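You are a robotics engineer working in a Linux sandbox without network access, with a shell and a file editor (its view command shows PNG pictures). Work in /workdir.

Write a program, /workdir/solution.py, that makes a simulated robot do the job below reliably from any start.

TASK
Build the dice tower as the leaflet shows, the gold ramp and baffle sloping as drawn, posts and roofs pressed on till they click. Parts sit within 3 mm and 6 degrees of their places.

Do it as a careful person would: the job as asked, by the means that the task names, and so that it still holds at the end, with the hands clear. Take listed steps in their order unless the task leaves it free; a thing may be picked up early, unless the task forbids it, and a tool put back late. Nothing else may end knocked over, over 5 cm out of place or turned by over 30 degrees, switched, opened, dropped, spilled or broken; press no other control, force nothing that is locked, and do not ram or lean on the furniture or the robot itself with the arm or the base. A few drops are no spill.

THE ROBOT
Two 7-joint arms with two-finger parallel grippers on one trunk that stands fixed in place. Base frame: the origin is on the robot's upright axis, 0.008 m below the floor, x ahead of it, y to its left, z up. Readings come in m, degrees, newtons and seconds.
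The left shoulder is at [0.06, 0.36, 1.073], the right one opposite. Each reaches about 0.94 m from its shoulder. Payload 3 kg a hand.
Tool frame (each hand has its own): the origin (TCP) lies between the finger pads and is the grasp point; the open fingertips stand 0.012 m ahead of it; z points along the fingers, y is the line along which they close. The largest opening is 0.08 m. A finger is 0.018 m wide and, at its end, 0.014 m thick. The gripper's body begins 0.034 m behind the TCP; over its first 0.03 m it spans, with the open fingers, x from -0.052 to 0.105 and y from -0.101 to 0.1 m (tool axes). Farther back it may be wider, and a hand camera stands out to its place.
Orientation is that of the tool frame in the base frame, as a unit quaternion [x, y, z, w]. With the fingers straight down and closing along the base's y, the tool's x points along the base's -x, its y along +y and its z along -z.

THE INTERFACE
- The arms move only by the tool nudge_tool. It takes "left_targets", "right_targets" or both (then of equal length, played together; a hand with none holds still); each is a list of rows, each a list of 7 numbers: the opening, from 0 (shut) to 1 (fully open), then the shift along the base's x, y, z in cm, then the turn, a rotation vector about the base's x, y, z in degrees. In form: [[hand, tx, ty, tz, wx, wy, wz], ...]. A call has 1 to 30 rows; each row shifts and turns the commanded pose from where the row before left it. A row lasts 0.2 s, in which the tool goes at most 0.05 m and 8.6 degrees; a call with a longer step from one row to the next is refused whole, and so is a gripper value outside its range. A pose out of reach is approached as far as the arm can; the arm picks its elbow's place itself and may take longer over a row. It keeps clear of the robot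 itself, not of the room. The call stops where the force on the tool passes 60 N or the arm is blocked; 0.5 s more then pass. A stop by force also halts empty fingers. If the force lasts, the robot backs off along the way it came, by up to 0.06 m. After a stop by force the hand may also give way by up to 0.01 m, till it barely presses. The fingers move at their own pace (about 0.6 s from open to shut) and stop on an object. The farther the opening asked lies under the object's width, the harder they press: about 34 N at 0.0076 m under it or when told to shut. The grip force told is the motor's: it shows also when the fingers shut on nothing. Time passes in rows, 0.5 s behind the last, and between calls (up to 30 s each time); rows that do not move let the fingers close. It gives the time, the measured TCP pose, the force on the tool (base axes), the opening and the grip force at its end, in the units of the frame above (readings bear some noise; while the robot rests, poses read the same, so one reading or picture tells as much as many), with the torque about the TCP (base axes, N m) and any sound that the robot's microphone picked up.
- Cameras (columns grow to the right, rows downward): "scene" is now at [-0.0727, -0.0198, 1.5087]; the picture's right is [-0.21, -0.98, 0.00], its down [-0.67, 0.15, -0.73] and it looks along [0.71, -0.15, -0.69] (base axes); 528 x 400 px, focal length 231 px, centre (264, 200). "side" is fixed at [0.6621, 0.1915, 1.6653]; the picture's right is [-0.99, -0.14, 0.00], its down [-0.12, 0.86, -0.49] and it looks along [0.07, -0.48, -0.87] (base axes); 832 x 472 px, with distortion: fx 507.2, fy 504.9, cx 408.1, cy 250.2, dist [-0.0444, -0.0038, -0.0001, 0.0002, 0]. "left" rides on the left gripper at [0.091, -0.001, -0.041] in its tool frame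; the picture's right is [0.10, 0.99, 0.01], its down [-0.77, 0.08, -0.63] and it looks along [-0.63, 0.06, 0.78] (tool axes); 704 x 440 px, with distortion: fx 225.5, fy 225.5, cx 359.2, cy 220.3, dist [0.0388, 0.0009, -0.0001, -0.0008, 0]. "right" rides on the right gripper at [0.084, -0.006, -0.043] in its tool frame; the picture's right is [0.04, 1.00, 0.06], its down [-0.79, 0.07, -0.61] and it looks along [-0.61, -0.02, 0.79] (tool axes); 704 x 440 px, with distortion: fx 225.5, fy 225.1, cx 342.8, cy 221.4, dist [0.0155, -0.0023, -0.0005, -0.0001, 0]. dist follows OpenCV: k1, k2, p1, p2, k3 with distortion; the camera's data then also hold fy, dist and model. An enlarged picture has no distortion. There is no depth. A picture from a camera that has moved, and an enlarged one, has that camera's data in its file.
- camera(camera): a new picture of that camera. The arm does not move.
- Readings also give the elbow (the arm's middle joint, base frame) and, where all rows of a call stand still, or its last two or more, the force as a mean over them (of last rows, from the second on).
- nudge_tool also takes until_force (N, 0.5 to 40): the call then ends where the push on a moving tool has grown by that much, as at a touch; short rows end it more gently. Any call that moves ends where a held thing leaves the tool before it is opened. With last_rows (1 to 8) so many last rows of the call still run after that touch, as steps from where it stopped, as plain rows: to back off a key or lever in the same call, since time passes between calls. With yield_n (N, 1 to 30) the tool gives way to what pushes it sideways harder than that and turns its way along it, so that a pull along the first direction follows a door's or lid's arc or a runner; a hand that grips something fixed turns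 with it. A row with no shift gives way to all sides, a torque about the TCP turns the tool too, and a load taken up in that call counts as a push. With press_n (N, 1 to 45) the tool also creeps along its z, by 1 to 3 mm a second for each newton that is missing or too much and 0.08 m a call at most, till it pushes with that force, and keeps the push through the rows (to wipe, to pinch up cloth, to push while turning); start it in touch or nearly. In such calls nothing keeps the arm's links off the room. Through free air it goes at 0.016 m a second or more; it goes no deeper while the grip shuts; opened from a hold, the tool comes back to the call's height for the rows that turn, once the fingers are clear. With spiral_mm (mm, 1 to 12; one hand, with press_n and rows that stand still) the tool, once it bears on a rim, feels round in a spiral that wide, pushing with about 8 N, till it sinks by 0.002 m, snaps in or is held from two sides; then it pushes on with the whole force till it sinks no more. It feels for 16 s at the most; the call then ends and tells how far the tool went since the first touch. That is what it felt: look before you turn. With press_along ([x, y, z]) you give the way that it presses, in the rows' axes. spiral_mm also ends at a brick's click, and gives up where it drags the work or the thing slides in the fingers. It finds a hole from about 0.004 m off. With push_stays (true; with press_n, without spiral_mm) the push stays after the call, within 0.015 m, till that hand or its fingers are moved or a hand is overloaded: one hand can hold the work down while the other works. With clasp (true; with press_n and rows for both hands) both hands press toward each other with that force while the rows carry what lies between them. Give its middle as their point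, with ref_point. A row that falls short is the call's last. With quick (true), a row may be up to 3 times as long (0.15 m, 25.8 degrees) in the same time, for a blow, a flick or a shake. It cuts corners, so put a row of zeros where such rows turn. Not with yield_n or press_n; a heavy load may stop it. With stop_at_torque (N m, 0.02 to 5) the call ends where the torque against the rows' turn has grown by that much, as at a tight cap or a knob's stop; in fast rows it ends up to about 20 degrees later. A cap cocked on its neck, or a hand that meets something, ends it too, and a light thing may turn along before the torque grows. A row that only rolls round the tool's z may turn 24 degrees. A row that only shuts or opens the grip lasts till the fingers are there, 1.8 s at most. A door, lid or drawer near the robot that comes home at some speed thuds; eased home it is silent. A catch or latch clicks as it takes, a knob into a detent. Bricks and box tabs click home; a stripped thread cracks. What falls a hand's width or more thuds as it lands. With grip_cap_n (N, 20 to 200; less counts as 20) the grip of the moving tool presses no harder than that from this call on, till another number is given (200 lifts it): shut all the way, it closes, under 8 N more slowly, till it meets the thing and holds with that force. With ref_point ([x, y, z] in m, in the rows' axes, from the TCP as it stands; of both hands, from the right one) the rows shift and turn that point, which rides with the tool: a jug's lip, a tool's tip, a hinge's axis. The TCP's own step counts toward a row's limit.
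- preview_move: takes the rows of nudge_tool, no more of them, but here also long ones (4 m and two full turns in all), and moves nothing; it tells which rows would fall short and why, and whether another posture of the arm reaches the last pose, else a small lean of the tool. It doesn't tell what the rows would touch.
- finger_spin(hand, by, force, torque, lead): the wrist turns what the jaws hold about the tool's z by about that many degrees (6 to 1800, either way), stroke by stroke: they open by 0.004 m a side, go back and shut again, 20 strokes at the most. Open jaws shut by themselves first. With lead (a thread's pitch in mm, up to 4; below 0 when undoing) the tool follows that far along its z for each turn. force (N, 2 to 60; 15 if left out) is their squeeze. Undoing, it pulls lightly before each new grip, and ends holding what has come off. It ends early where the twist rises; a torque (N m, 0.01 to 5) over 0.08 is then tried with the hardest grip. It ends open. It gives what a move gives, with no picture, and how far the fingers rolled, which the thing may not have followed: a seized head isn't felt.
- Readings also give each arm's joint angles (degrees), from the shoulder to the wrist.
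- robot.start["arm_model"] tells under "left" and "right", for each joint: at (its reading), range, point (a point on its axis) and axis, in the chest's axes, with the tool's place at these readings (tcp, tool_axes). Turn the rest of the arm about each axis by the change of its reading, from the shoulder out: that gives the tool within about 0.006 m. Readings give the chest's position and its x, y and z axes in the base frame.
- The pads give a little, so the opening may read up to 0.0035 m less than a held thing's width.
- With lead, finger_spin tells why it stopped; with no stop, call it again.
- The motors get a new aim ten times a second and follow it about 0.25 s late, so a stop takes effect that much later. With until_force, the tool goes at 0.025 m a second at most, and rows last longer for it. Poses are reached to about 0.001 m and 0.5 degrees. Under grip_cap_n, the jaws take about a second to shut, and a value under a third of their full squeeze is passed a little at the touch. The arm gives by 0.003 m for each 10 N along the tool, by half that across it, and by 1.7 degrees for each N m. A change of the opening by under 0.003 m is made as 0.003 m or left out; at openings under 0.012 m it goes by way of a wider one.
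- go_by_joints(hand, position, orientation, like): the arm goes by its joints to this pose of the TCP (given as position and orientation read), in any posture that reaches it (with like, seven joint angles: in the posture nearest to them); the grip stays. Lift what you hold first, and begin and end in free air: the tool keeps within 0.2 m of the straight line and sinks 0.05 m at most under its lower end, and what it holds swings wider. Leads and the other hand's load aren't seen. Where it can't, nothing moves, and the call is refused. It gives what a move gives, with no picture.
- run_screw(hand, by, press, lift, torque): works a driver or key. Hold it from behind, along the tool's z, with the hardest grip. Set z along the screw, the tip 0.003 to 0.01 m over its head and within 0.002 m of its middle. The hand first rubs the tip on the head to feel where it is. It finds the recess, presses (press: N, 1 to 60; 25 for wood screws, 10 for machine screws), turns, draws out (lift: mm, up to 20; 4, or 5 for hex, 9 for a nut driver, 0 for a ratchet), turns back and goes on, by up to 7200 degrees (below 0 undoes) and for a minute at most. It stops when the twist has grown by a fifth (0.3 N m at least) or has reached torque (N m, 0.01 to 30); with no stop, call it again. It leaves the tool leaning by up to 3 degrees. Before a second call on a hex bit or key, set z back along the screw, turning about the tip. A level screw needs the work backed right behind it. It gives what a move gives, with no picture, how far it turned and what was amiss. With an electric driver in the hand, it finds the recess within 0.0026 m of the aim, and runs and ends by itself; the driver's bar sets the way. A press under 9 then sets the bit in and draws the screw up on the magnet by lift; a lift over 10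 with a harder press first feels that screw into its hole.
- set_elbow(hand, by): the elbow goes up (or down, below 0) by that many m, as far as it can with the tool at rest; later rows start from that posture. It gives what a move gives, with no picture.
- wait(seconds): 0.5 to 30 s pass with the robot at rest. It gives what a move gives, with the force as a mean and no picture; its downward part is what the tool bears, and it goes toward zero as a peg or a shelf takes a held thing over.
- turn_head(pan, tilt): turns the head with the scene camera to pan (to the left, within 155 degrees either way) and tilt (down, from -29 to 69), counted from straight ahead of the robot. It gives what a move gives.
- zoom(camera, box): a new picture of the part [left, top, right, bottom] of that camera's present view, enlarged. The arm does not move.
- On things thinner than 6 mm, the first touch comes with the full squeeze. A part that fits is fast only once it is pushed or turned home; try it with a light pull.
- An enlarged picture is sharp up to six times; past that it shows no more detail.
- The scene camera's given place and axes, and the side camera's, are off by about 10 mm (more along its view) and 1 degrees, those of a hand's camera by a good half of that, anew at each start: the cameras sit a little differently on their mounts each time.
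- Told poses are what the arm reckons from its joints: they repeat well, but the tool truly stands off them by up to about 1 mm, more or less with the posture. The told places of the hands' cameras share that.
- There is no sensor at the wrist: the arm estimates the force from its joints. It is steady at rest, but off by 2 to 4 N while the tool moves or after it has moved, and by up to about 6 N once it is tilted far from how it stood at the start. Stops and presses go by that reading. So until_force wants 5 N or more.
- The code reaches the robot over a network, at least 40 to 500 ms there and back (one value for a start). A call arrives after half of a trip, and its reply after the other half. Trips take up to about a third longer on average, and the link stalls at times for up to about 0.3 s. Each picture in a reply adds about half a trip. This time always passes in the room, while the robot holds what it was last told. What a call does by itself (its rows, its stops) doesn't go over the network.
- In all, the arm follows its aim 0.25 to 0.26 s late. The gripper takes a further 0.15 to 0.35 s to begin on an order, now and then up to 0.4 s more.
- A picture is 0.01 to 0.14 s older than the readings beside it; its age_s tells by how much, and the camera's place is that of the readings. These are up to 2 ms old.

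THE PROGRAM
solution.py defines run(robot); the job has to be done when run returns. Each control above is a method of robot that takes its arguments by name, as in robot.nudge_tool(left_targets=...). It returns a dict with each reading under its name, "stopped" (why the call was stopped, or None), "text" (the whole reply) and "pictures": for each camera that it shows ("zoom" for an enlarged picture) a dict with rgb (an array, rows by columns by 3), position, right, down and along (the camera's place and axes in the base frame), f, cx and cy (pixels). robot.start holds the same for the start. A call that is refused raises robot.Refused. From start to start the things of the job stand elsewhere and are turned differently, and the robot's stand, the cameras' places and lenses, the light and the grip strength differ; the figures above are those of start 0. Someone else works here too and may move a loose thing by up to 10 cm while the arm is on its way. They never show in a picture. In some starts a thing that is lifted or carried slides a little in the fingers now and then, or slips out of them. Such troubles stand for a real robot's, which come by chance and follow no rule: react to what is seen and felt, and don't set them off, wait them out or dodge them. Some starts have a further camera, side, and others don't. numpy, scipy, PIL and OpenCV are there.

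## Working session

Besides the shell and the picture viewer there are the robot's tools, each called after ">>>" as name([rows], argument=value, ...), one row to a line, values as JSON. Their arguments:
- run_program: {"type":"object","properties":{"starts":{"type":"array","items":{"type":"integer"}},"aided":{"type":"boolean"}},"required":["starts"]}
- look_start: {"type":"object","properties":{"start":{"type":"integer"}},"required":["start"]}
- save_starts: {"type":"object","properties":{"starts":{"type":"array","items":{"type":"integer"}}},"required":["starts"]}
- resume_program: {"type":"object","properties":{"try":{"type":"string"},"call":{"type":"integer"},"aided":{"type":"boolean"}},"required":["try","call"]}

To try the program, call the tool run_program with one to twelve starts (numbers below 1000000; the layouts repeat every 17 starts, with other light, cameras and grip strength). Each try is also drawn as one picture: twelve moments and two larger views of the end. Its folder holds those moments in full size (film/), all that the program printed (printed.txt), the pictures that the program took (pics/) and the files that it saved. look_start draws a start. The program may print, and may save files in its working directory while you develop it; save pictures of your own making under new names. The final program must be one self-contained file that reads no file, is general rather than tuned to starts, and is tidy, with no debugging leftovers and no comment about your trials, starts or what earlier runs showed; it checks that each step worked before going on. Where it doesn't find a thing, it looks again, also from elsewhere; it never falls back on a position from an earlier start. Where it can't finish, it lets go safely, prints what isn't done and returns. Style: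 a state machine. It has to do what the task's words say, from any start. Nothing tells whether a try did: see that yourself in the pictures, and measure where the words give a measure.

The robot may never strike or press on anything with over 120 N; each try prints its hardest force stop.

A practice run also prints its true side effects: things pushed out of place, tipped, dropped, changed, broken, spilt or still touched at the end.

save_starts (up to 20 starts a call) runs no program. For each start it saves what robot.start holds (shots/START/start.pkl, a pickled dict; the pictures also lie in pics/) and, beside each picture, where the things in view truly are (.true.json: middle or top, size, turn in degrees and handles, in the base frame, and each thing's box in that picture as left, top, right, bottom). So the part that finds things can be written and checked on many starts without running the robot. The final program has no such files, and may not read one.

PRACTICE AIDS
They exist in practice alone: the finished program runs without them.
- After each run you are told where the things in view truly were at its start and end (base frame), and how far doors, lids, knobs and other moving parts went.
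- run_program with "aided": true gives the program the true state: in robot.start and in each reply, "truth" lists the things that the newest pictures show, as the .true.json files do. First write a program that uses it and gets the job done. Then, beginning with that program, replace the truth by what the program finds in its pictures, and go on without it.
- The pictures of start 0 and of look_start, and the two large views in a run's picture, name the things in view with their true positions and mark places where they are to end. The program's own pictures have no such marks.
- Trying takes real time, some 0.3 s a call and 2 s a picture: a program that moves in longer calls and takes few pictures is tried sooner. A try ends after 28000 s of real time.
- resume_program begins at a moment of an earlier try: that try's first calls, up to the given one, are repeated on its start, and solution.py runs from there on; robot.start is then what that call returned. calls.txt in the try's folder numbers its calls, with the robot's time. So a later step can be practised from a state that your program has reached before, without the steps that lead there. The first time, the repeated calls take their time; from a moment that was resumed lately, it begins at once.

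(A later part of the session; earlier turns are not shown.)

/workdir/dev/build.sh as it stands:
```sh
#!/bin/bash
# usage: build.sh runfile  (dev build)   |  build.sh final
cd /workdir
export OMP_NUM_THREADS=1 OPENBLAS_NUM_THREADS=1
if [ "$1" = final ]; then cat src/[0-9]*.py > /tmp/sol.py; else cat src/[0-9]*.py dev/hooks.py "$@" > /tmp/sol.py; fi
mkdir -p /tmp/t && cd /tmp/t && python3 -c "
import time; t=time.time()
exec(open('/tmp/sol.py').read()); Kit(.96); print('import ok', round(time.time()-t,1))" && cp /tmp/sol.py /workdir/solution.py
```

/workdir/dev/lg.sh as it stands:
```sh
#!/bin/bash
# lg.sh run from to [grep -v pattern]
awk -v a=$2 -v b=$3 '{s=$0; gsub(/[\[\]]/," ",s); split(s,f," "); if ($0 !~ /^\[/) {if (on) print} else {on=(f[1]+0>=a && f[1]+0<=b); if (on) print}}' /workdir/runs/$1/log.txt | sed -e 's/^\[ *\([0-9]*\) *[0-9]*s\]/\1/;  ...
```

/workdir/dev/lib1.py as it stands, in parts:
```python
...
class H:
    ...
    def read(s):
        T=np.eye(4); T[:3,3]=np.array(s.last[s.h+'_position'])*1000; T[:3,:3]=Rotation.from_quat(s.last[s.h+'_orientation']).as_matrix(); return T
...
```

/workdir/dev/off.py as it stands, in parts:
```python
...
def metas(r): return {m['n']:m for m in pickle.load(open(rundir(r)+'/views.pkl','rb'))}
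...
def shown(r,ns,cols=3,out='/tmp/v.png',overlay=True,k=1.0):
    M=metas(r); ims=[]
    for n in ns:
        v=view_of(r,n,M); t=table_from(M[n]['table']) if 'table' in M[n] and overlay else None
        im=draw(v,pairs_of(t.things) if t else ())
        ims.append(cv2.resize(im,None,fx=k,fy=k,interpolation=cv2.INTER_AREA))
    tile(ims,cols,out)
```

```bash
cd /workdir && cat src/60_scout.py
```

```text
# ----------------------------------------------------------- finding things

ON_TABLE = (4, 4, 0.2, 0, 0, 4)
ALL_YAWS = [turn(z=yaw) for yaw in range(0, 360, 6)]


def flat_shifts(reach, step):
    return grid(span(reach, step), span(reach, step), [0])


def small_yaws(reach, step):
    return [turn(z=yaw) for yaw in span(reach, step)]


def patches(mask, bridge=0):
    """The pixels of each patch in a mask, the largest first; gaps of up to bridge pixels don't part them."""
    joined = cv2.dilate(mask.astype(np.uint8), np.ones((int(bridge) + 1,) * 2))
    count, labels = cv2.connectedComponents(joined)
    found = [np.argwhere(mask & (labels == label))[:, ::-1] for label in range(1, count)]
    return sorted((pixels for pixels in found if len(pixels) > 20), key=len, reverse=True)


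def area_of(points):
    return cv2.contourArea(cv2.convexHull(points[:, :2].astype(np.float32)))


def colour_match(things, view, others):
    """How much of the first thing's outline its colour fills, and how much of a band round them all."""
    kind, per_mm = things[0].kind, view.per_mm(things[0].middle)
    colour = view.coloured(kind.colour)
    free = ~view.covered(others + view.blockers + pairs_of(things[1:]), 2 * per_mm)
    pale = view.covered([(shape, things[0].pose) for shape in kind.pale])
    free &= colour | ~(view.coloured('blue') | view.coloured('red') | pale)
    whole = view.covered(pairs_of(things[:1]))
    band = view.covered(pairs_of(things), 7 * per_mm) & ~view.covered(pairs_of(things), 2 * per_mm)
    return ((colour & whole & free).sum() / max((whole & free).sum(), 0.12 * whole.sum(), 1),
            (colour & band & free).sum() / max((band & free).sum(), 1))


class Crew:
    """Both arms, of which one works at a time, and what their cameras find out about the table."""

    def __init__(self, robot):
        self.arms = [Arm(robot, 'right'), Arm(robot, 'left')]
        self.out = set(self.arms)
        self.table = None
        self.pad_sightings = {}

    def cruising(self, tool, load=()):
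        """The tool's pose raised or lowered till it and its load, given in its frame, just clear everything."""
        lowest = carry(tool, np.vstack([BODY.corners, FINGER.corners, *load]))[:, 2].min()
        return shift(z=self.table.ceiling - lowest) @ tool if self.table else tool

    def travel(self, arm, goal, load=()):
        """Clears the other arm away, then goes up, across and down to the goal."""
        for other in self.out - {arm}:
            self.park(other)
        self.out.add(arm)
        return self._go_over(arm, goal, load)

    def park(self, arm):
        self._go_over(arm, arm.station(370, 110))
        self.out.discard(arm)

    def _go_over(self, arm, goal, load=()):
        start = arm.pose
        height = max(self.cruising(pose, load)[2, 3] for pose in [start] + arm.between(start, goal, 200))
        up, over = (shift(z=max(height - pose[2, 3], 0)) @ pose for pose in (start, goal))
        step = 28 if len(load) else 45
        return arm.follow(arm.between(start, up, step) + [up] + arm.between(up, over, step) + [over]
                          + arm.between(over, goal, 12) + [goal])

    def vantage(self, arm, point, heading=0, distance=290, slants=(18, 34)):
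        """A pose from which the arm's camera sees the point, with the hand turned by heading; or None."""
        terrain = Terrain(self.table.things, self.table.level)
        for lean, slant in itertools.product((0, 15, 30), slants):
            attitude = turn(z=arm.bearing(point)) @ turn(y=-lean) @ turn(z=heading) @ DOWN
            seen_at = place_of(arm.mount) + carry(turn(y=-slant), [0, 0, distance])
            tool = shift(*point - carry(attitude, seen_at)) @ attitude
            tool = max(tool, self.cruising(tool), key=lambda pose: pose[2, 3])
            if arm.strain(tool) < np.inf and not terrain.rises(arm, tool, FULLY_OPEN).any():
                return tool
        return None

    def nearest_arm(self, point):
        return min(self.arms, key=lambda arm: length(point - arm.shoulder) + 60 * (arm not in self.out))

    def views_of(self, corners, headings, arm=None, margin=15, **how):
        middle = (corners.min(0) + corners.max(0)) / 2
        arm = arm or self.nearest_arm(middle)
        poses = [self.vantage(arm, middle, heading, **how) for heading in headings]
        return [arm.look(corners, margin) for pose in poses if pose is not None and self.travel(arm, pose)]

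    def overviews(self, near=None):
        """Yields arms and their whole views from station to station, first round and second."""
        right, left = self.arms
        for ahead, offsets in ((530, (-260, -20, 210)), (640, (-330, -130, 110)), (450, (-330, -130, 110))):
            stations = [(arm, arm.station(ahead, offset)) for arm in (right, left) for offset in offsets]
            if near is not None:
                stations.sort(key=lambda station: abs(station[1][1, 3] - near[1]))
            for arm, pose in stations:
                self.travel(arm, pose)
                yield arm, arm.look()

    def calibrate(self, arm):
        """Learns how the camera sits on the hand from the finger pads, and its tint from the table."""
        for ahead, outward in ((580, -130), (520, -200), (640, -40)):
            self.travel(arm, arm.station(ahead, outward))
            arm.mount_error = np.eye(4)
            sightings = []
            for opening in (14, 46, FULLY_OPEN):
                arm.set_fingers(opening)
                pads = fingers_at(arm.pose, arm.width, PAD)
                view = arm.look([carry(pose, PAD.corners) for _, pose in pads], 14)
                view.blockers = fingers_at(arm.pose, arm.width, LINK)
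                sightings.append((view, *edges_of(pads, view, most=300), inverse(view.pose)))
            tries = np.array([shift(*offset) for offset in grid(span(16, 1), span(16, 1), span(18, 3))])
            scores = sum(view.closeness(tries @ told, points[::3], tangents[::3], 1.5 * view.focal / 100)
                         for view, points, tangents, told in sightings)
            arm.mount_error = inverse(tries[scores.argmax()])
            self.pad_sightings[arm] = sightings
            values, matched = adjust(self._pads_seen(arm), (3, 3, 3, 0.2, 0.2, 0.5), (1.5, 1.2, 0.8, 0.5, 0.3, 0.3))
            arm.mount_error = arm.mount_error @ moved(values)
            if np.concatenate(matched).mean() > 0.55:
                image = arm.look().image
                pixels = image[:len(image) // 2].reshape(-1, 3)
                pixels = pixels[(pixels.min(1) > 0.7 * pixels.max(1)) & (pixels.min(1) > 30) & (pixels.max(1) < 250)]
                if len(pixels):
                    arm.white = np.median(pixels / pixels.mean(1, keepdims=True), axis=0)
                return
        raise Trouble(f'the {arm.side} camera does not make out its fingers')

    def _pads_seen(self, arm):
        return [(view, points, tangents, lambda values, told=told: inverse(arm.mount_error @ moved(values)) @ told)
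                for view, points, tangents, told in self.pad_sightings[arm]]

    def find_courtyard(self):
        """Finds the courtyard by its lawn, and from it the table's height and the kit's size."""
        kit = Kit(0.96)
        for arm, wide in self.overviews():
            for pixels in patches(wide.coloured('green'))[:3]:
                pose, eye = self._courtyard_at(kit, arm, wide, pixels)
                if pose is not None and self._measure_courtyard(kit, arm, pose, eye):
                    return
        raise Trouble('the courtyard is nowhere to be seen')

    @staticmethod
    def _courtyard_at(kit, arm, wide, pixels):
        below = 100 * np.sqrt(7300 / max(area_of(wide.on_level(pixels, wide.eye[2] - 100)), 1))
        lawn = wide.on_level(pixels, wide.eye[2] - below).mean(0)
        if not 220 < below < 600 or length((lawn - arm.shoulder)[:2]) > 900:
            return None, None
        view = arm.look(lawn, 140)
        found = []
        for farther in (0.92, 1.0, 1.08):
            pivot = view.eye + farther * (lawn - view.eye)
            pose = shift(*pivot + np.multiply([98, 0, 10], kit.scale))
            pairs = [(kit.courtyard.shape, pose)]
            guesses = sweep(pairs, [view], (), pivot, ALL_YAWS, flat_shifts(15, 3), 5, 2)
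            change, share = fits(pairs, [view], (), pose, (15, 15, 15, 0, 0, 5), guesses, (6, 5, 4, 3, 2, 1.5, 1))[0]
            found.append((share, change @ pose))
        share, pose = max(found, key=lambda fit: fit[0])
        return (pose, view.eye) if share > 0.4 else (None, None)

    def _measure_courtyard(self, kit, arm, pose, eye):
        """One view leaves size and distance open; views from all round settle both, and the camera's tilt."""
        def placed(values):
            return shift(*values[6:9]) @ rough @ turn(z=values[9]) @ swell(1 + values[10] / 100)

        self.table = Table(kit, pose)
        plinth = carry(pose, box(-90, 56, -56, 56, 0, 0))
        views = self.views_of(plinth, np.array([85, 0, -90, -180]) * arm.outward, arm, 25, slants=(24, 36))
        if len(views) < 3:
            return False
        seen = [(view, *edges_of([(kit.courtyard.shape, pose)], view)) for view in views]
        tries = np.array([about(eye, swell(factor)) for factor in 1 + span(0.14, 0.003)])
        scores = sum(view.closeness(inverse(view.pose) @ tries, points, tangents, 3 * view.per_mm(place_of(pose)))
                     for view, points, tangents in seen)
        rough = tries[scores.argmax()] @ pose
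        sightings = [(view, points, tangents,
                      lambda values, view=view: inverse(view.pose @ moved(values)) @ placed(values) @ inverse(pose))
                     for view, points, tangents in seen]
        values, matched = adjust(sightings + self._pads_seen(arm), (2, 2, 2, 0.5, 0.5, 0.5, 5, 5, 5, 3, 2),
                                 (4, 3, 2.5, 2, 1.5, 1, 0.7, 0.5, 0.5))
        if np.concatenate(matched[:len(views)]).mean() < 0.4:
            return False
        arm.mount_error = arm.mount_error @ moved(values)
        final = placed(values)
        self.table = Table(Kit(kit.scale * final[2, 2]), shift(*place_of(final)) @ turn(z=yaw_of(final)))
        return True

    def find_leaflet(self):
        """The leaflet's card stands behind the parts, and the hands have to keep clear of it."""
        table, leaflet = self.table, self.table.kit.leaflet
        foot = np.r_[table.courtyard.middle[:2] + [220, 0], table.level]
        views, found = [], []
        for _, wide in itertools.islice(self.overviews(near=foot), 5):
            views = views[-1:] + [wide]
            for size in 1.01 + span(0.09, 0.03) if len(views) > 1 else ():
                pose = shift(*foot) @ swell(size)
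                pairs = [(leaflet.shape, pose)]
                guesses = sweep(pairs, views, (), foot, small_yaws(36, 3), grid(span(200, 10), span(300, 10), [0]), 10, 2)
                change, share = fits(pairs, views, (), pose, (20, 20, 0, 0, 0, 5), guesses, (16, 12, 9, 7, 5, 4))[0]
                found.append((share, change @ pose))
            share, pose = max(found, key=lambda fit: fit[0], default=(0, None))
            if share > 0.55:
                break
        if share > 0.3:
            table.things.append(Thing(leaflet, pose))

    def stocked(self, kind, pose):
        """A thing of this kind, and what stands in it if it is a rack."""
        kit = self.table.kit
        stock = {kit.post_rack: kit.post, kit.wall_rack: kit.plain}.get(kind)
        base = Thing(kind, pose)
        return [base] + [Thing(stock, pose @ shift(x * kit.scale, 0, SLOT_FLOOR * kit.scale), rack=base)
                         for x in (SLOTS if stock else ())]

    def hunt(self, wanted, near):
        """Looks from station to station for an upright thing of each wanted kind. Returns the kinds not found."""
        wanted = list(wanted)
        for arm, wide in self.overviews(near):
            self.spot(wanted, arm, wide)
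            if not wanted:
                break
        return wanted

    def spot(self, wanted, arm, wide):
        """Tries the wanted kinds on each coloured patch that no known thing accounts for."""
        table = self.table
        per_mm = wide.focal / (wide.eye[2] - table.level)
        for colour in dict.fromkeys(kind.colour for kind in wanted):
            unknown = wide.coloured(colour)
            while kinds := [kind for kind in dict.fromkeys(wanted) if kind.colour == colour]:
                unknown &= ~wide.covered(pairs_of(table.things) + wide.blockers, 4 * per_mm)
                pixels = next(iter(patches(unknown, 0 if colour == 'red' else 8 * per_mm)), None)
                if pixels is None:
                    break
                things = self._identify(kinds, arm, wide.on_level(pixels, table.level + 10))
                if things:
                    table.things += things
                    wanted.remove(things[0].kind)
                else:
                    unknown[pixels[:, 1], pixels[:, 0]] = False

    def _identify(self, kinds, arm, ground):
        """The things of the first of these kinds that this patch of ground turns out to be."""
        middle, area = ground.mean(0), area_of(ground)
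        kinds = [kind for kind in kinds if max(150, 0.2 * area_of(kind.shape.corners)) < area < 150000]
        if (not kinds or abs(middle[1] - arm.pose[1, 3]) > 300
                or min(length((middle - each.shoulder)[:2]) for each in self.arms) > 960):
            return []
        view = arm.look(ground, 35)
        return next(filter(None, (self._recognise(kind, view, ground) for kind in kinds)), [])

    def _recognise(self, kind, view, ground):
        """The things that a part of this kind on this patch of ground makes, if the view bears it out."""
        others = pairs_of(self.table.things)
        step = float(np.clip(kind.shape.radius / 14, 2, 5))
        middle = np.r_[(ground.min(0) + ground.max(0))[:2] / 2, self.table.level]
        rim = cv2.convexHull((ground - middle)[:, :2].astype(np.float32))
        shifts = flat_shifts(np.ptp(ground, axis=0).max() / 2 + 15, step)
        shifts = shifts[[cv2.pointPolygonTest(rim, (x, y), True) > -15 for x, y, _ in shifts]]
        both = [view, view.stencil(kind.colour)]
        pose = shift(*middle) @ kind.rests[0]
        pairs = pairs_of(self.stocked(kind, pose))
        guesses = sweep(pairs, both, (), middle, ALL_YAWS[:len(ALL_YAWS) // len(kind.turns)], shifts, 1.4 * step, 5)
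        best = (0.0, [])
        for change, share in fits(pairs, [view], others, shift(*middle), (4, 4, 0.5, 0, 0, 4), guesses,
                                  (5, 4, 3, 2, 1.4, 1)):
            things = self.stocked(kind, change @ pose)
            fill, spill = colour_match(things, view, others)
            if share > 0.5 and fill > 0.8 and (spill < 0.25 or len(things) > 1):
                least = least_presence(pairs_of(things), [view], others)
                if least > 0.4 and share + least + fill - spill > best[0]:
                    best = (share + least + fill - spill, things)
        return best[1]

    def inspect_racks(self):
        """Fits the racks from close by and tells their walls apart."""
        kit, table = self.table.kit, self.table
        tints = {}
        for rack in sorted(table.loose(kit.post_rack, kit.wall_rack), key=lambda thing: -thing.pose[1, 3]):
            group = table.group(rack)
            others = pairs_of(table.all_but(*group))
            arm = self.nearest_arm(rack.middle)
            facing = wrap(yaw_of(rack.pose) - arm.bearing(rack.middle), 180)
            views = self.views_of(corners_of(group), (facing - 22, facing + 22), arm, slants=(36,))
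            shifts = flat_shifts(8, 1) + [0, 0, table.level - rack.pose[2, 3]]
            guesses = sweep(pairs_of(group), views, others, rack.middle, small_yaws(2, 1), shifts, 1.5, 3)
            change, share = fits(pairs_of(group), views, others, rack.pose, ON_TABLE, guesses, (1.5, 1, 0.7, 0.5))[0]
            if share < 0.35:
                raise Trouble(f'the {rack.kind.name} does not look as it should')
            change = shift(z=table.level - (change @ rack.pose)[2, 3]) @ change
            for thing in group:
                thing.pose = change @ thing.pose
            for wall in group:
                if wall.kind is kit.plain:
                    tints[wall] = [self._warmth(wall, views, across, heights)
                                   for across, heights in ((26, (42, 44, 46)), (8, (20, 24, 28)))]
        self._tell_walls_apart(tints)

    def _tell_walls_apart(self, tints):
        """The window walls are cream. Of the grey ones, the gate wall lets the rack show through its middle."""
        kit = self.table.kit
        walls = sorted(tints, key=lambda wall: 2 * tints[wall][0] + tints[wall][1])
        for wall in walls[4:]:
            wall.kind = kit.window
        max(walls[:4], key=lambda wall: tints[wall][1]).kind = kit.gate

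    def _warmth(self, wall, views, across, heights):
        """How much redder than blue a wall looks there."""
        colours = []
        for view in views:
            side = 2 * np.sign(carry(inverse(wall.pose), view.eye)[0])
            points = carry(wall.pose, grid([side], span(across, 2), heights) * self.table.kit.scale)
            colours.append(view.sample(view.project(points)) / view.white)
        red, _, blue = np.vstack(colours).T
        return float(np.median((red - blue) / (red + blue + 1)))

    def find_front(self):
        """Finds the table's near edge, which runs across the racks; else keeps behind the nearest thing."""
        table = self.table
        rack = table.loose(table.kit.post_rack)[0].pose
        frame = shift(*place_of(rack)) @ turn(z=wrap(yaw_of(rack), 180))
        nearest = min(carry(inverse(frame), thing.corners)[:, 0].min() for thing in table.things)
        table.front = frame @ shift(nearest)
        line = grid([0], span(220, 4), [0])
        tangents = np.tile([0.0, 1.0, 0.0], (len(line), 1))
        for aside in (-100, 100):
            arm = self.nearest_arm(carry(frame, [0, aside, 0]))
            pose = self.vantage(arm, carry(frame, [nearest - 100, aside, 0]), distance=330)
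            if pose is None or not self.travel(arm, pose):
                continue
            view = arm.look()
            for x in np.arange(nearest + 15, nearest - 220, -1):
                tries = np.array([frame @ shift(x, aside) @ turn(z=yaw) for yaw in span(2, 0.5)])
                scores = view.closeness(inverse(view.pose) @ tries, line, tangents, 3)
                if scores.max() > 0.55:
                    table.front = tries[scores.argmax()]
                    return

    def survey(self):
        for arm in reversed(self.arms):
            self.calibrate(arm)
        self.find_courtyard()
        self.find_leaflet()
        kit = self.table.kit
        missing = self.hunt([kit.post_rack] + 2 * [kit.wall_rack] + [kit.baffle, kit.ramp, kit.crown] + 4 * [kit.roof],
                            near=place_of(self.arms[0].station(0, 400)))
        if missing and missing[0] not in kit.parts:
            raise Trouble(f'the {missing[0].name} is nowhere to be seen')
        self.inspect_racks()
        self.find_front()
        for kind in missing:
            self.table.things.append(Thing(kind, self.table.courtyard.pose))
            self.comb(self.table.things[-1])

    def sight(self, arm, thing, reach=10, twist=6):
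        """Looks at a thing and what stands with it, and corrects their place by up to about so much, if they are there."""
        group = self.table.group(thing)
        views = [arm.look(corners_of(group), reach + 2)]
        pairs, others, middle = pairs_of(group), pairs_of(self.table.all_but(*group)), group[0].middle
        step = np.sqrt(reach / 10)
        guesses = sweep(pairs, views, others, middle, small_yaws(twist, step), flat_shifts(reach, step), 1.5 * step, 3)
        change, share = refit(pairs, views, others, shift(*middle), ON_TABLE)
        farther, better = fits(pairs, views, others, shift(*middle), ON_TABLE, guesses, (2 * step, 2, 1.4, 1, 0.6, 0.4))[0]
        if better > share + 0.05:
            change, share = farther, better - 0.1
        for each in group if share > 0.42 else ():
            each.pose = change @ each.pose
        return share > 0.42

    def visits(self, thing, **how):
        """Yields an arm each time that its camera has come to another side of a thing."""
        arm = self.nearest_arm(thing.middle)
        arm.opening = FULLY_OPEN
        for heading in (0, -90, 90):
            pose = self.vantage(arm, thing.middle, heading, **how)
            if pose is not None and self.travel(arm, pose):
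                yield arm

    def views_round(self, corners, margin, slants):
        arm = self.nearest_arm(corners.mean(0))
        arm.opening = FULLY_OPEN
        return self.views_of(corners, np.array([100, 45, -15, -75, -135, -190]) * arm.outward, arm, margin, slants=slants)

    def sees_seated(self, arm, thing):
        """Whether a part shows in its seat, from where the arm is or else from another side."""
        others = pairs_of(self.table.all_but(thing))
        return any(self.sight(each, thing) and presence(*pairs_of([thing]), [each.look(thing.corners)], others) > 0.5
                   for each in itertools.chain([arm], self.visits(thing)))

    def roll_call(self, doubtful):
        """Looks at everything again and seeks the parts that aren't there; the doubtful one in any case."""
        table, courtyard = self.table, self.table.courtyard
        if not any(self.sight(arm, courtyard, 120, 45) and self.sight(arm, courtyard)
                   for arm in self.visits(courtyard, distance=360)):
            raise Trouble('the courtyard is not found again')
        for part in sorted(table.loose(*table.kit.parts), key=lambda part: part is not doubtful):
            if part is doubtful or not (part.rack or any(self.sight(arm, part) for arm in self.visits(part))):
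                self.comb(part)

    def comb(self, part):
        """Seeks a part from field to field, outward from where it is thought to be."""
        fields = part.middle + np.vstack([np.zeros(3), ring(170, 0, sides=6), ring(330, 0, sides=12), ring(490, 0, sides=18)])
        on_table = carry(inverse(self.table.front), fields)[:, 0] > -60
        if not any(self.seek(part, field) for field in fields[on_table]):
            raise Trouble(f'the {part.kind.name} is nowhere to be seen')

    def seek(self, thing, near):
        """Looks for a part, however it lies, in the field round a point. Returns whether it is there."""
        table, kind = self.table, thing.kind
        middle = np.r_[near[:2], table.level]
        views = self.views_round(middle + box(-100, 100, -100, 100, 0, 40), 0, (22, 34))
        if len(views) < 3:
            return False
        poses = self._guesses(thing, views, middle + flat_shifts(130, CELL / 2))
        poses += [thing.pose] + [table.courtyard.pose @ seat.pose for seat in table.open_seats() if seat.kind is kind]
        found = self._likeliest(thing, poses, views, [np.eye(4)], cube(12, 1.5), (3, 2, 1.4, 1, 0.7))
        found = self._likeliest(thing, distinct(found, kind.shape.middle, 4, 5), views, *FINE_SEARCH)
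        for _ in range(2):
            places = np.reshape([carry(pose, kind.shape.middle) for _, pose in found], (-1, 3))
            here = length(places - places[:1]) < 30
            if found and self._confirm(thing, distinct(itertools.compress(found, here), kind.shape.middle, 3, 3)):
                return True
            found = list(itertools.compress(found, ~here))
        return False

    def _hiders(self, thing):
        """What to leave out of a picture when a part's colour is sought: all else or, if it lies on top, its twins."""
        others = self.table.all_but(thing)
        return pairs_of(others), pairs_of(other for other in others if other.kind is thing.kind)

    def _guesses(self, thing, views, floor):
        """Rough poses of a part over a floor: by its colour for a roof, which has few edges, else by those."""
        table, kind = self.table, thing.kind
        others = pairs_of(table.all_but(thing))
        if kind is table.kit.roof:
            poses = []
            for known in self._hiders(thing):
                spot = coloured_spot(views, kind.colour, floor[::3], known)
                pose = shift(*spot - kind.shape.middle)
                changes = sweep([(kind.shape, pose)], views, others, spot, attitudes(kind, 5), cube(8, 2), 2, 6)
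                poses += [change @ pose for change in changes]
            return poses
        points, scores = edges_in_space(views, floor, others)
        voted = list(votes(kind, points, scores, table.level)) if len(points) else []
        upright = [vote for vote in voted if tilt_of(vote[1]) < 25]
        return distinct(voted, kind.shape.middle, 9, 8) + distinct(upright, kind.shape.middle, 9, 3)

    def _likeliest(self, thing, poses, views, *search):
        """Plausible fits from near these poses with their merits, the best first."""
        kind, others = thing.kind, pairs_of(self.table.all_but(thing))
        found = []
        for share, pose in polish(kind, poses, views, others, *search):
            if share > 0.35 and has_room(kind.shape, pose, others, self.table.level):
                each = np.mean([presence((kind.shape, pose), [view], others) for view in views])
                fills = [colour_match([Thing(kind, pose)], view, known)[0]
                         for view in views for known in self._hiders(thing) if kind.colour]
                merit = (share + each) / 2 - tilt_of(pose) / 2500 - max(0.8 - max(fills, default=1), 0)
                found.append((merit, pose))
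        return sorted((fit for fit in found if fit[0] > 0.42), key=lambda fit: -fit[0])

    def _confirm(self, thing, poses):
        """Settles the thing's pose from close by, trying it end for end too. Returns whether it is there."""
        shape = thing.kind.shape
        views = self.views_round(carry(poses[0], shape.corners), 18, (38, 28))
        poses += [poses[0] @ about(shape.middle - lower * UP, turn(y=180)) for lower in (0, 7)]
        merit, pose = next(iter(self._likeliest(thing, poses, views, *FINE_SEARCH)), (0, None))
        if merit > 0.55:
            thing.pose, thing.rack, thing.stray = settled(shape, pose, self.table.level), None, True
        return merit > 0.55
```

```bash
cd /workdir && cat > /tmp/el.py <<'E'
import pickle,numpy as np,sys,glob
np.set_printoptions(suppress=True,precision=0,linewidth=200)
for d in sorted(glob.glob('runs/028*')+glob.glob('runs/032*')):
    T=pickle.load(open(d+'/trace.pkl','rb'))
    it=T.items() if isinstance(T,dict) else enumerate(T)
    out=[]
    for side in ('right','left'):
        A=np.array([[n,*r[side+'_joint angles'],1000*r[side+'_elbow'][2] if side+'_elbow' in r else 0] for n,(name,s,k,r) in (T.items() if isinstance(T,dict) else enumerate(T)) if side+'_joint angles' in r])
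        out.append('%s j1 %d..%d j2 %d..%d j3 %d..%d el %d'%(side[0],A[:,1].min(),A[:,1].max(),A[:,2].min(),A[:,2].max(),A[:,3].min(),A[:,3].max(),A[:,8].min()))
    print(d[5:],*out,sep=' | ')
E
python3 /tmp/el.py; grep -c "out of reach" runs/028*/log.txt runs/032*/log.txt
```

```text
runs/032_start2012/log.txt:1
runs/032_start2013/log.txt:0
runs/032_start2014/log.txt:0
runs/032_start2015/log.txt:0
runs/032_start2016/log.txt:0
runs/032_start2017/log.txt:94
runs/032_start2018/log.txt:3
runs/032_start2021/log.txt:0
runs/032_start2024/log.txt:0
runs/032_start2026/log.txt:0Traceback (most recent call last):
  File "/tmp/el.py", line 4, in <module>
    T=pickle.load(open(d+'/trace.pkl','rb'))
                  ~~~~^^^^^^^^^^^^^^^^^^^^^
FileNotFoundError: [Errno 2] No such file or directory: 'runs/028_start2000/trace.pkl'
grep: runs/028*/log.txt: No such file or directory
```

View /workdir/runs/032_start2012/film.png

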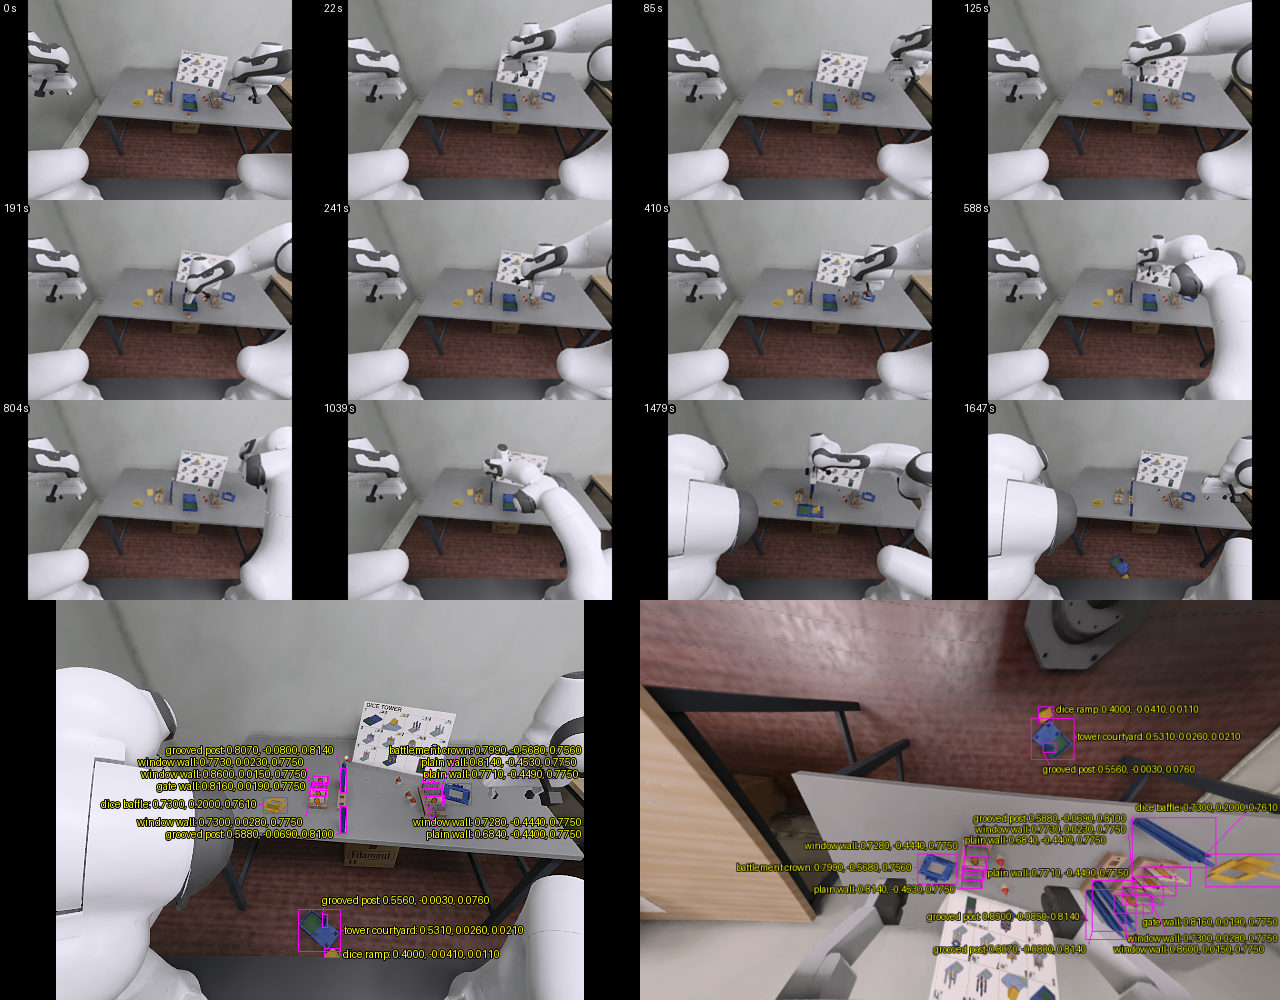

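```bash
cd /workdir && sed -i "s#glob.glob('runs/028\*')+glob.glob('runs/032\*')#[d[:-10] for d in glob.glob('runs/032*/trace.pkl')+glob.glob('runs/02[4-7]*/trace.pkl')]#" /tmp/el.py && python3 /tmp/el.py; cat dev/off.py | head -60; grep -n "out of reach" runs/032_start2018/log.txt | cut -c1-250; grep -n "out of reach" runs/032_start2017/log.txt | cut -c1-220 | head -8
```

```text
024_start1 | r j1 -16..46 j2 -28..71 j3 -10..44 el 1112 | l j1 -23..28 j2 -29..34 j3 -16..31 el 1288
024_start11 | r j1 -17..39 j2 -28..62 j3 -9..44 el 1154 | l j1 -5..26 j2 -29..42 j3 -14..14 el 1249
024_start12 | r j1 -22..35 j2 -28..72 j3 -7..50 el 1094 | l j1 -25..30 j2 -29..48 j3 -17..43 el 1222
025_start13 | r j1 -72..22 j2 -34..66 j3 21..85 el 1152 | l j1 -34..23 j2 -29..78 j3 2..50 el 1063
026_start12 | r j1 -67..23 j2 -28..84 j3 -19..62 el 1026 | l j1 -60..13 j2 -37..59 j3 33..63 el 1177
027_start12 | r j1 -22..19 j2 -28..68 j3 -7..41 el 1119 | l j1 -2..30 j2 -29..48 j3 -17..11 el 1223
027_start6 | r j1 -30..23 j2 -28..57 j3 -8..42 el 1176 | l j1 0..13 j2 -28..8 j3 -15..-1 el 1373
027_start9 | r j1 -19..27 j2 -28..65 j3 -10..41 el 1139 | l j1 -6..26 j2 -28..42 j3 -13..15 el 1250
032_start2012 | r j1 -40..164 j2 -88..68 j3 -130..49 el 1075 | l j1 -138..14 j2 -83..69 j3 2..142 el 1062
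032_start2013 | r j1 -37..22 j2 -29..78 j3 -6..52 el 1061 | l j1 0..14 j2 -29..8 j3 -15..-2 el 1374
032_start2014 | r j1 -47..65 j2 -38..80 j3 -53..61 el 1049 | l j1 -34..41 j2 -29..75 j3 -28..47 el 1071
032_start2015 | r j1 -19..104 j2 -28..87 j3 -125..42 el 1027 | l j1 -44..28 j2 -31..74 j3 -17..46 el 1095
032_start2016 | r j1 -11..60 j2 -32..72 j3 -46..35 el 1094 | l j1 -16..50 j2 -29..85 j3 -33..28 el 1016
032_start2017 | r j1 -20..164 j2 -98..75 j3 -158..43 el 1044 | l j1 -153..33 j2 -79..69 j3 -16..150 el 1114
032_start2018 | r j1 -29..104 j2 -37..86 j3 -123..53 el 1026 | l j1 -4..56 j2 -36..89 j3 -44..28 el 994
032_start2021 | r j1 -25..44 j2 -30..70 j3 -27..41 el 1107 | l j1 -142..145 j2 -49..76 j3 -119..131 el 1068
032_start2024 | r j1 -50..23 j2 -30..79 j3 -9..59 el 1052 | l j1 -2..74 j2 -37..72 j3 -59..10 el 1092
032_start2026 | r j1 -67..33 j2 -41..71 j3 -15..69 el 1101 | l j1 -138..29 j2 -31..76 j3 -11..128 el 1074
import os
os.environ.setdefault('OMP_NUM_THREADS','1'); os.environ.setdefault('OPENBLAS_NUM_THREADS','1')
import sys,glob,pickle,time,json
sys.path.insert(0,'/workdir/dev')
import numpy as np, cv2
from tools import load_pic, tile
from PIL import Image
np.set_printoptions(suppress=True, precision=2, linewidth=200)
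for _f in sorted(glob.glob('/workdir/src/*.py')): exec(compile(open(_f).read(),_f,'exec'),globals())
def rundir(r): return r if r.startswith('/') else '/workdir/runs/'+r
def metas(r): return {m['n']:m for m in pickle.load(open(rundir(r)+'/views.pkl','rb'))}
def picfile(r,n): return glob.glob(rundir(r)+'/pics/%03d_*.png'%n)[0]
def view_of(r,n,M=None):
    m=(M or metas(r))[n]; p=dict(m,rgb=np.ascontiguousarray(cv2.imdecode(np.frombuffer(m['jpg'],np.uint8),1)[...,::-1]))
    v=View(p,m['pose'],fingers_at(m['tool'],m['width']),m['white']); v.n=n; v.meta=m; v.rgb=p['rgb']; return v
def table_of(r,name='table.pkl'):
    d=pickle.load(open(rundir(r)+'/'+name,'rb')); return table_from(d)
_kits={}
def table_from(d):
    if d['scale'] not in _kits: _kits[d['scale']]=Kit(d['scale'])
    kit=_kits[d['scale']]; kinds={k.name:k for k in vars(kit).values() if isinstance(k,Kind)}; seats=sum(kit.steps,[])
    t=Table(kit,d['things'][0][1]); t.level=d['level']; t.front=d['front']
    t.things+= [Thing(kinds[n],p,None if s is None else seats[s]) for n,p,s,rk in d['things'][1:]]
    for x,(n,p,s,rk) in zip(t.things,d['things']):
        if rk and rk is not True: x.rack=t.things[rk]
    t.saved=d
    return t
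def draw(v,pairs=(),others=(),col=(255,0,0),im=None):
    im=(v.rgb.copy() if im is None else im)
    if pairs:
        P,_=edges_of(pairs,v,others,most=5000)
        for u in v.project(P):
            cv2.circle(im,(int(round(u[0]*8)),int(round(u[1]*8))),4,col,-1,cv2.LINE_AA,3)
    cv2.putText(im,str(v.n),(3,14),0,.5,(255,255,0),1)
    return im
class _R: start=pickle.load(open('/workdir/shots/0/start.pkl','rb'))
def fake_arms(): return [Arm(_R,'right'),Arm(_R,'left')]
def layout(n): return table_from(pickle.load(open('/workdir/dev/tables/%d.pkl'%n,'rb')))
def say(m):
    if not m.arm: return '%s:%s'%(m.thing.kind.name[:2],'BLOCKED' if m.cost>=BLOCKED else 'relay%.0f'%m.cost)
    lean=np.degrees(np.arcsin(-m.grip.pose[2,0]))
    return '%s:%s%s%+d/%.0f'%(m.thing.kind.name[:2],m.arm.side[0].upper(),'e' if m.grip.width>55 else '',round(lean),m.cost)
def topmap(t,extra=(),k=0.7,label=''):
    im=np.full((int(560*k),int(1400*k),3),235,np.uint8)
    f=lambda P:np.c_[(520-P[:,1])*k,(1020-P[:,0])*k].round().astype(np.int32)
    col={'red':(200,30,30),'blue':(40,70,180),'green':(60,150,160),'warm':(220,180,80)}
    for x in t.things:
        for s in x.kind.shape.solids:
            c=(90,90,90) if 'wall' in x.kind.name and 'rack' not in x.kind.name else col[x.kind.colour]
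            h=cv2.convexHull(f(carry(x.pose,s))); cv2.fillConvexPoly(im,h,c); cv2.polylines(im,[h],True,(0,0,0),1)
        if x.kind.name=='ramp': cv2.line(im,*map(tuple,f(carry(x.pose,[(17,-25,0),(17,25,0)])).tolist()),(0,0,0),2)
    for p,c in extra: cv2.polylines(im,[f(carry(p,rectangle(-146,56,-56,56)*t.kit.scale)),f(carry(p,rectangle(-56,56,-56,56)*t.kit.scale))],True,c,1)
    if t.front is not None: cv2.polylines(im,[f(carry(t.front,[(0,-900,0),(0,900,0)]))],False,(0,0,0),1)
    for y in (360,-360):
        for r in (740,790,870): cv2.polylines(im,[f(ring(r,0,60,y,200))],True,(170,170,170),1)
    cv2.putText(im,label,(5,20),0,.7,(0,0,0),2)
    return im
def shown(r,ns,cols=3,out='/tmp/v.png',overlay=True,k=1.0):
    M=metas(r); ims=[]
    for n in ns:
327:[674 3204s]    ! right hand out of reach, approached as far as the arm can: row 10 (row 10: joint 5 at its end (1 is at the shoulder); short by 0.006 m and 0.0 degrees)
330:[676 3206s]    ! right hand out of reach, approached as far as the arm can: row 2 (row 2: joint 5 at its end (1 is at the shoulder); short by 0.006 m and 0.0 degrees)
331:[680 3210s]    ! right hand out of reach, approached as far as the arm can: row 1 (row 1: joint 5 at its end (1 is at the shoulder); short by 0.003 m and 0.0 degrees)
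378:[707 3036s]    ! right hand out of reach, approached as far as the arm can: row 20 (row 20: joint 1 at its end (1 is at the shoulder); short by 0.005 m and 0.0 degrees)
382:[710 3045s]    ! right hand out of reach, approached as far as the arm can: row 1 (row 1: joint 1 at its end (1 is at the shoulder); short by 0.007 m and 0.0 degrees)
385:[713 3054s]    ! right hand out of reach, approached as far as the arm can: row 2 (row 2: joint 1 at its end (1 is at the shoulder); short by 0.003 m and 0.0 degrees)
387:[714 3055s]    ! right hand out of reach, approached as far as the arm can: row 1 (row 1: joint 1 at its end (1 is at the shoulder); short by 0.003 m and 0.0 degrees)
389:[715 3056s]    ! right hand out of reach, approached as far as the arm can: row 1 (row 1: joint 1 at its end (1 is at the shoulder); short by 0.003 m and 0.0 degrees)
391:[716 3058s]    ! right hand out of reach, approached as far as the arm can: row 1 (row 1: joint 1 at its end (1 is at the shoulder); short by 0.003 m and 0.0 degrees)
393:[717 3059s]    ! right hand out of reach, approached as far as the arm can: row 1 (row 1: joint 1 at its end (1 is at the shoulder); short by 0.003 m and 0.0 degrees)
398:[719 3072s]    ! right hand out of reach, approached as far as the arm can: row 1 (row 1: joint 1 at its end (1 is at the shoulder); short by 0.005 m and 0.0 degrees)
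```

```bash
cd /workdir && cat > /tmp/a.py <<'E'
exec(open('/workdir/dev/off.py').read())
M=metas('032_start2012'); print([n for n in M if 70<n<100 or 165<n<180])
shown('032_start2012',[81,89,93,96,171,174],3,overlay=False,k=0.6)
E
python3 /tmp/a.py; ls runs/032_start2012/film
```

```text
[72, 81, 89, 93, 94, 96, 98, 167, 169, 171, 174, 176, 178]
00_0s.png
01_22s.png
02_85s.png
03_125s.png
04_191s.png
05_241s.png
06_410s.png
07_588s.png
08_804s.png
09_1039s.png
10_1479s.png
11_1647s.png
```

View /tmp/v.png

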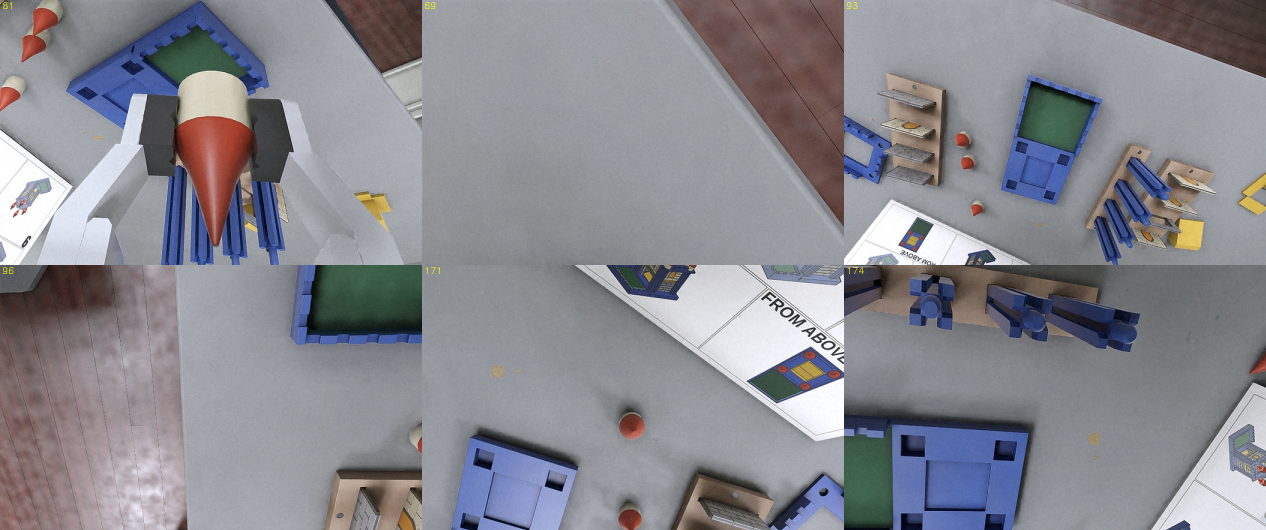

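```bash
cd /workdir && python3 -c "
from PIL import Image
ims=[Image.open('runs/032_start2012/film/%s.png'%n) for n in ('04_191s','05_241s','06_410s')]
print(ims[0].size)
w,h=ims[0].size
out=Image.new('RGB',(1500,500))
for i,im in enumerate(ims): out.paste(im.crop((int(w*.52),int(h*.3),int(w*.52+h*.33),int(h*.63))).resize((500,500),Image.LANCZOS),(500*i,0))
out.save('/tmp/v.png')"; grep -n "NECK_WIDTH\|opening" src/20_kit.py src/70_planner.py | head -30
```

```text
(640, 400)
src/20_kit.py:11:NECK_WIDTH = 10.0
src/20_kit.py:29:    def opening(self):
src/70_planner.py:29:def between_pads(shape, tools, opening):
src/70_planner.py:38:        ends = np.where(enter.clip(-opening / 2) < leave.clip(max=opening / 2), np.maximum(ends, [-enter, leave]), ends)
src/70_planner.py:59:    def efforts(self, tools, opening, terrain, lift, slide=0.0):
src/70_planner.py:64:            rises = terrain.rises(arm, tools[row < np.inf], opening)
src/70_planner.py:77:        openings = np.array([[grip.opening] for grip in kind.grips])
src/70_planner.py:79:        for opening in np.unique(openings):
src/70_planner.py:80:            chosen = usable & (openings == opening)
src/70_planner.py:81:            costs[:, chosen] = self.efforts(tools[chosen], opening, terrain, lift, slide)
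src/70_planner.py:243:    def pinches(self, thing, arm, opening, terrain):
src/70_planner.py:246:            return between_pads(thing.kind.shape, inverse(thing.pose) @ tools, opening)
src/70_planner.py:255:        tools = tools[(width[:, 0] > max(opening - 30, 2)) & (width[:, 0] < opening - 6)]
src/70_planner.py:256:        tools[:, 2, 3] += terrain.rises(arm, tools, opening)[:, 1] + 0.01
src/70_planner.py:260:        efforts = Planner([arm], self.table).efforts(tools[sure], opening, terrain, 150)[0]
src/70_planner.py:266:        pinches = sorted(((cost, arm, opening, tool) for arm in self.arms for opening in (20, 40, 60, 80)
src/70_planner.py:267:                          for cost, tool in self.pinches(thing, arm, opening, terrain) if cost < BLOCKED),
src/70_planner.py:270:        for cost, arm, opening, tool in pinches:
src/70_planner.py:273:                   for shape, pose in [(BODY, tool), *fingers_at(tool, opening)]):
src/70_planner.py:279:                lowest = carry(tools, np.vstack([carry(held, thing.kind.shape.corners), hand_skin(opening)]))[..., 2].min(1)
src/70_planner.py:281:                efforts = Planner([arm], self.table).efforts(shift(z=3) @ tools, opening, terrain, 150)[0]
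src/70_planner.py:284:                    grip = Grip(inverse(held), opening - 9, 0, shallow=True, rough=True)
```

View /tmp/v.png

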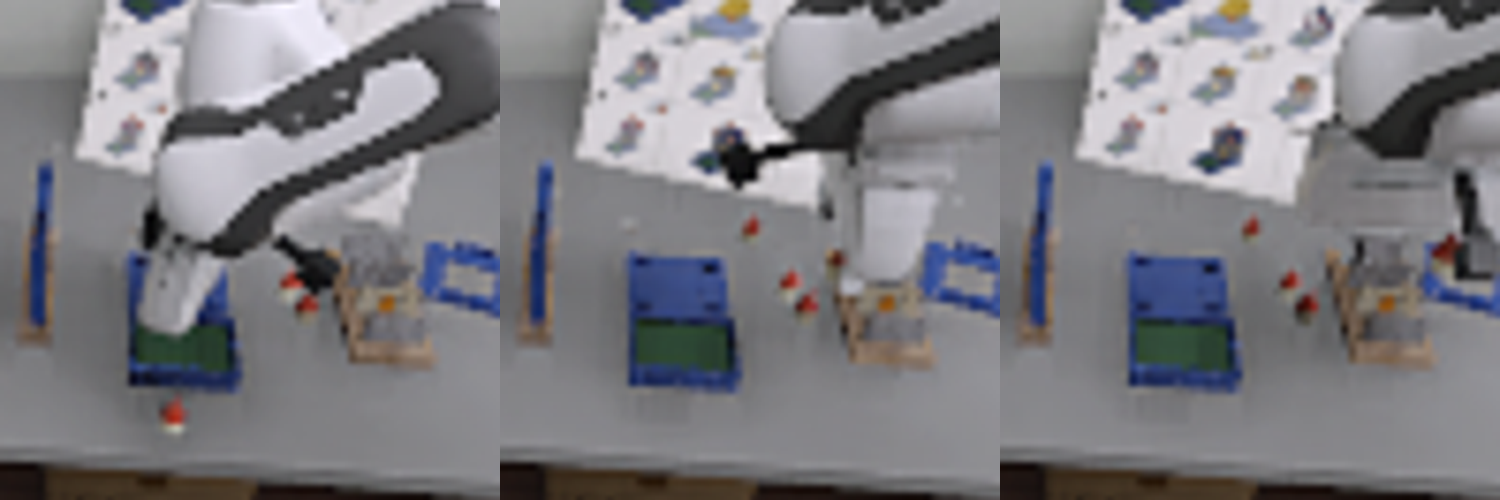

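```bash
cd /workdir && cat dev/resume.sh; cat dev/run_job.py; tail -3 runs/032_start2013/printed.txt; dev/lg.sh 032_start2013 60 2000 'likeliest|sight (roof|crown|baffle|court)|wall \[|free at' | head -70
```

```text
#!/bin/bash
# usage: resume.sh run:call:more_parts ...
cd /workdir
python3 - "$@" <<'P' && dev/build.sh /tmp/resume.py dev/run_job.py $EXTRA
import pickle,base64,sys
out=[]
for a in sys.argv[1:]:
    r,n,more=a.split(':'); n=int(n); L=lambda f:pickle.load(open('runs/%s/%s.pkl'%(r,f),'rb')); S=L('states'); T=L('trace')
    d=dict(S[max(k for k in S if k<=n)])
    if n not in S:
        d.update(next(v for v in L('views') if v['n']>n)['table'],n=n,state='recover'); d['arms']=[a[:5]+(True,) for a in d['arms']]
    d['clock']=T[max(k for k in T if k<=n and 'clock' in T[k][3])][3]['clock']; d['parts']=sum(t[2] is not None for t in d['things'])+int(more)
    out.append(d); print(a,d['state'],d['clock'],d['parts'])
open('/tmp/resume.py','w').write('RESUME=%r\n'%base64.b64encode(pickle.dumps(out)))
P
def run(robot):
    robot = Counting(robot); state = None
    if 'RESUME' in globals():
        import base64
        d = min(pickle.loads(base64.b64decode(RESUME)), key=lambda d: abs(d['clock'] - robot.start['clock'])); globals()['PARTS'] = d['parts']; robot.start = {**d['start'], **{k: v for k, v in robot.start.items() if k != 'pictures'}}
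        for p in robot.start['pictures'].values(): p['rgb'] = np.zeros((440, 704, 3))
    job = _SAVE['job'] = Job(robot); crew = _SAVE['crew'] = job.crew; state = job.survey
    if 'RESUME' in globals():
        restore(crew, d); _N[0] = d['n']; state = getattr(job, d['state'])
    states = {}
    try:
        while state:
            name = state.__name__
            if name in ('plan', 'choose_site'):
                dump(crew, 'table.pkl'); d = pickle.load(open('table.pkl', 'rb'))
                d.update(n=_N[0], state=name, start={**{k: v for k, v in robot.start.items() if k != 'truth'}, 'pictures': {s: {k: v for k, v in p.items() if k != 'rgb'} for s, p in robot.start['pictures'].items()}}); states[_N[0]] = d
                _SAVE['target'] = None
                if len(crew.table.tower) > globals().get('PARTS', 99): break
            if name not in ('plan', 'check', 'fit'): log(name.upper(), say(job.handling.move) if name in ('take', 'drag') else '')
            n = len(job.troubles); state = job.advance(state)
            if len(job.troubles) > n: log('TROUBLE', job.troubles[-1][1])
            if time.time() - _T0 > globals().get('CAP', 4000 if 'RESUME' in globals() else 9000): break
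    except Exception as e:
        log(traceback.format_exc()); print(repr(e))
    print('troubles', len(job.troubles), 'parts', crew.table and len(crew.table.tower) - 1, 'calls', _N[0], 'secs', round(time.time() - _T0))
    pickle.dump(_SAVE['trace'], open('trace.pkl', 'wb')); pickle.dump(states, open('states.pkl', 'wb')); pickle.dump(_SAVE['views'], open('views.pkl', 'wb'))
The tower is not finished: the hands find no way to fit the ramp. Not fitted: ramp, post, post, post, post, gate wall, plain wall, plain wall, plain wall, baffle, window wall, window wall, window wall, window wall, crown, roof, roof, roof, roof.
troubles 4 parts 0 calls 151 secs 1127
66 front [503.6 -237.2 741.5] yaw -12.3 tilt 0.0
66 CHOOSE_SITE 
66 DRAG ramp by right width 0 lean -29 cost 8.7 aside [767.4 57.8 741.1] yaw -16.7 tilt 0.0
69 sight ramp [-0.96 0.82 0.17 0.35] 0.85 [0.85] T [-1.5 -0.8 1.2] yaw 0.6 tilt 0/0.0
71 UNSEEN ramp [0. 0. 0. 0.] 0.11 [0.15] T [-55.5 -8.8 1.2] yaw 1.6 tilt 0/0.0
71 TROUBLE the ramp has been moved
71 RECOVER 
102 SEEK ramp [846. -31. 756.] [901.2 -23.1 741.5] yaw -17.5 tilt 0.0 T [-0.8 -1.1 1.3] yaw 0.5 tilt 0/0.0
115 CHOOSE_SITE 
115 CHOOSE_SITE 
115 TROUBLE the hands find no way to fit the ramp
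115 RECOVER 
132 sight ramp [-0.17 -0.09 0.04 -0.36] 0.75 [0.75] T [-1. -1.1 1.4] yaw 0.1 tilt 0/0.0
132 CHOOSE_SITE 
132 TROUBLE the hands find no way to fit the ramp
132 RECOVER 
149 sight ramp [0.32 -0.04 -0.02 0.04] 0.75 [0.75] T [-0.7 -1.3 1.3] yaw 0.1 tilt 0/0.0
149 CHOOSE_SITE 
149 TROUBLE the hands find no way to fit the ramp
149 GIVE_UP 
149 FINISH 
```

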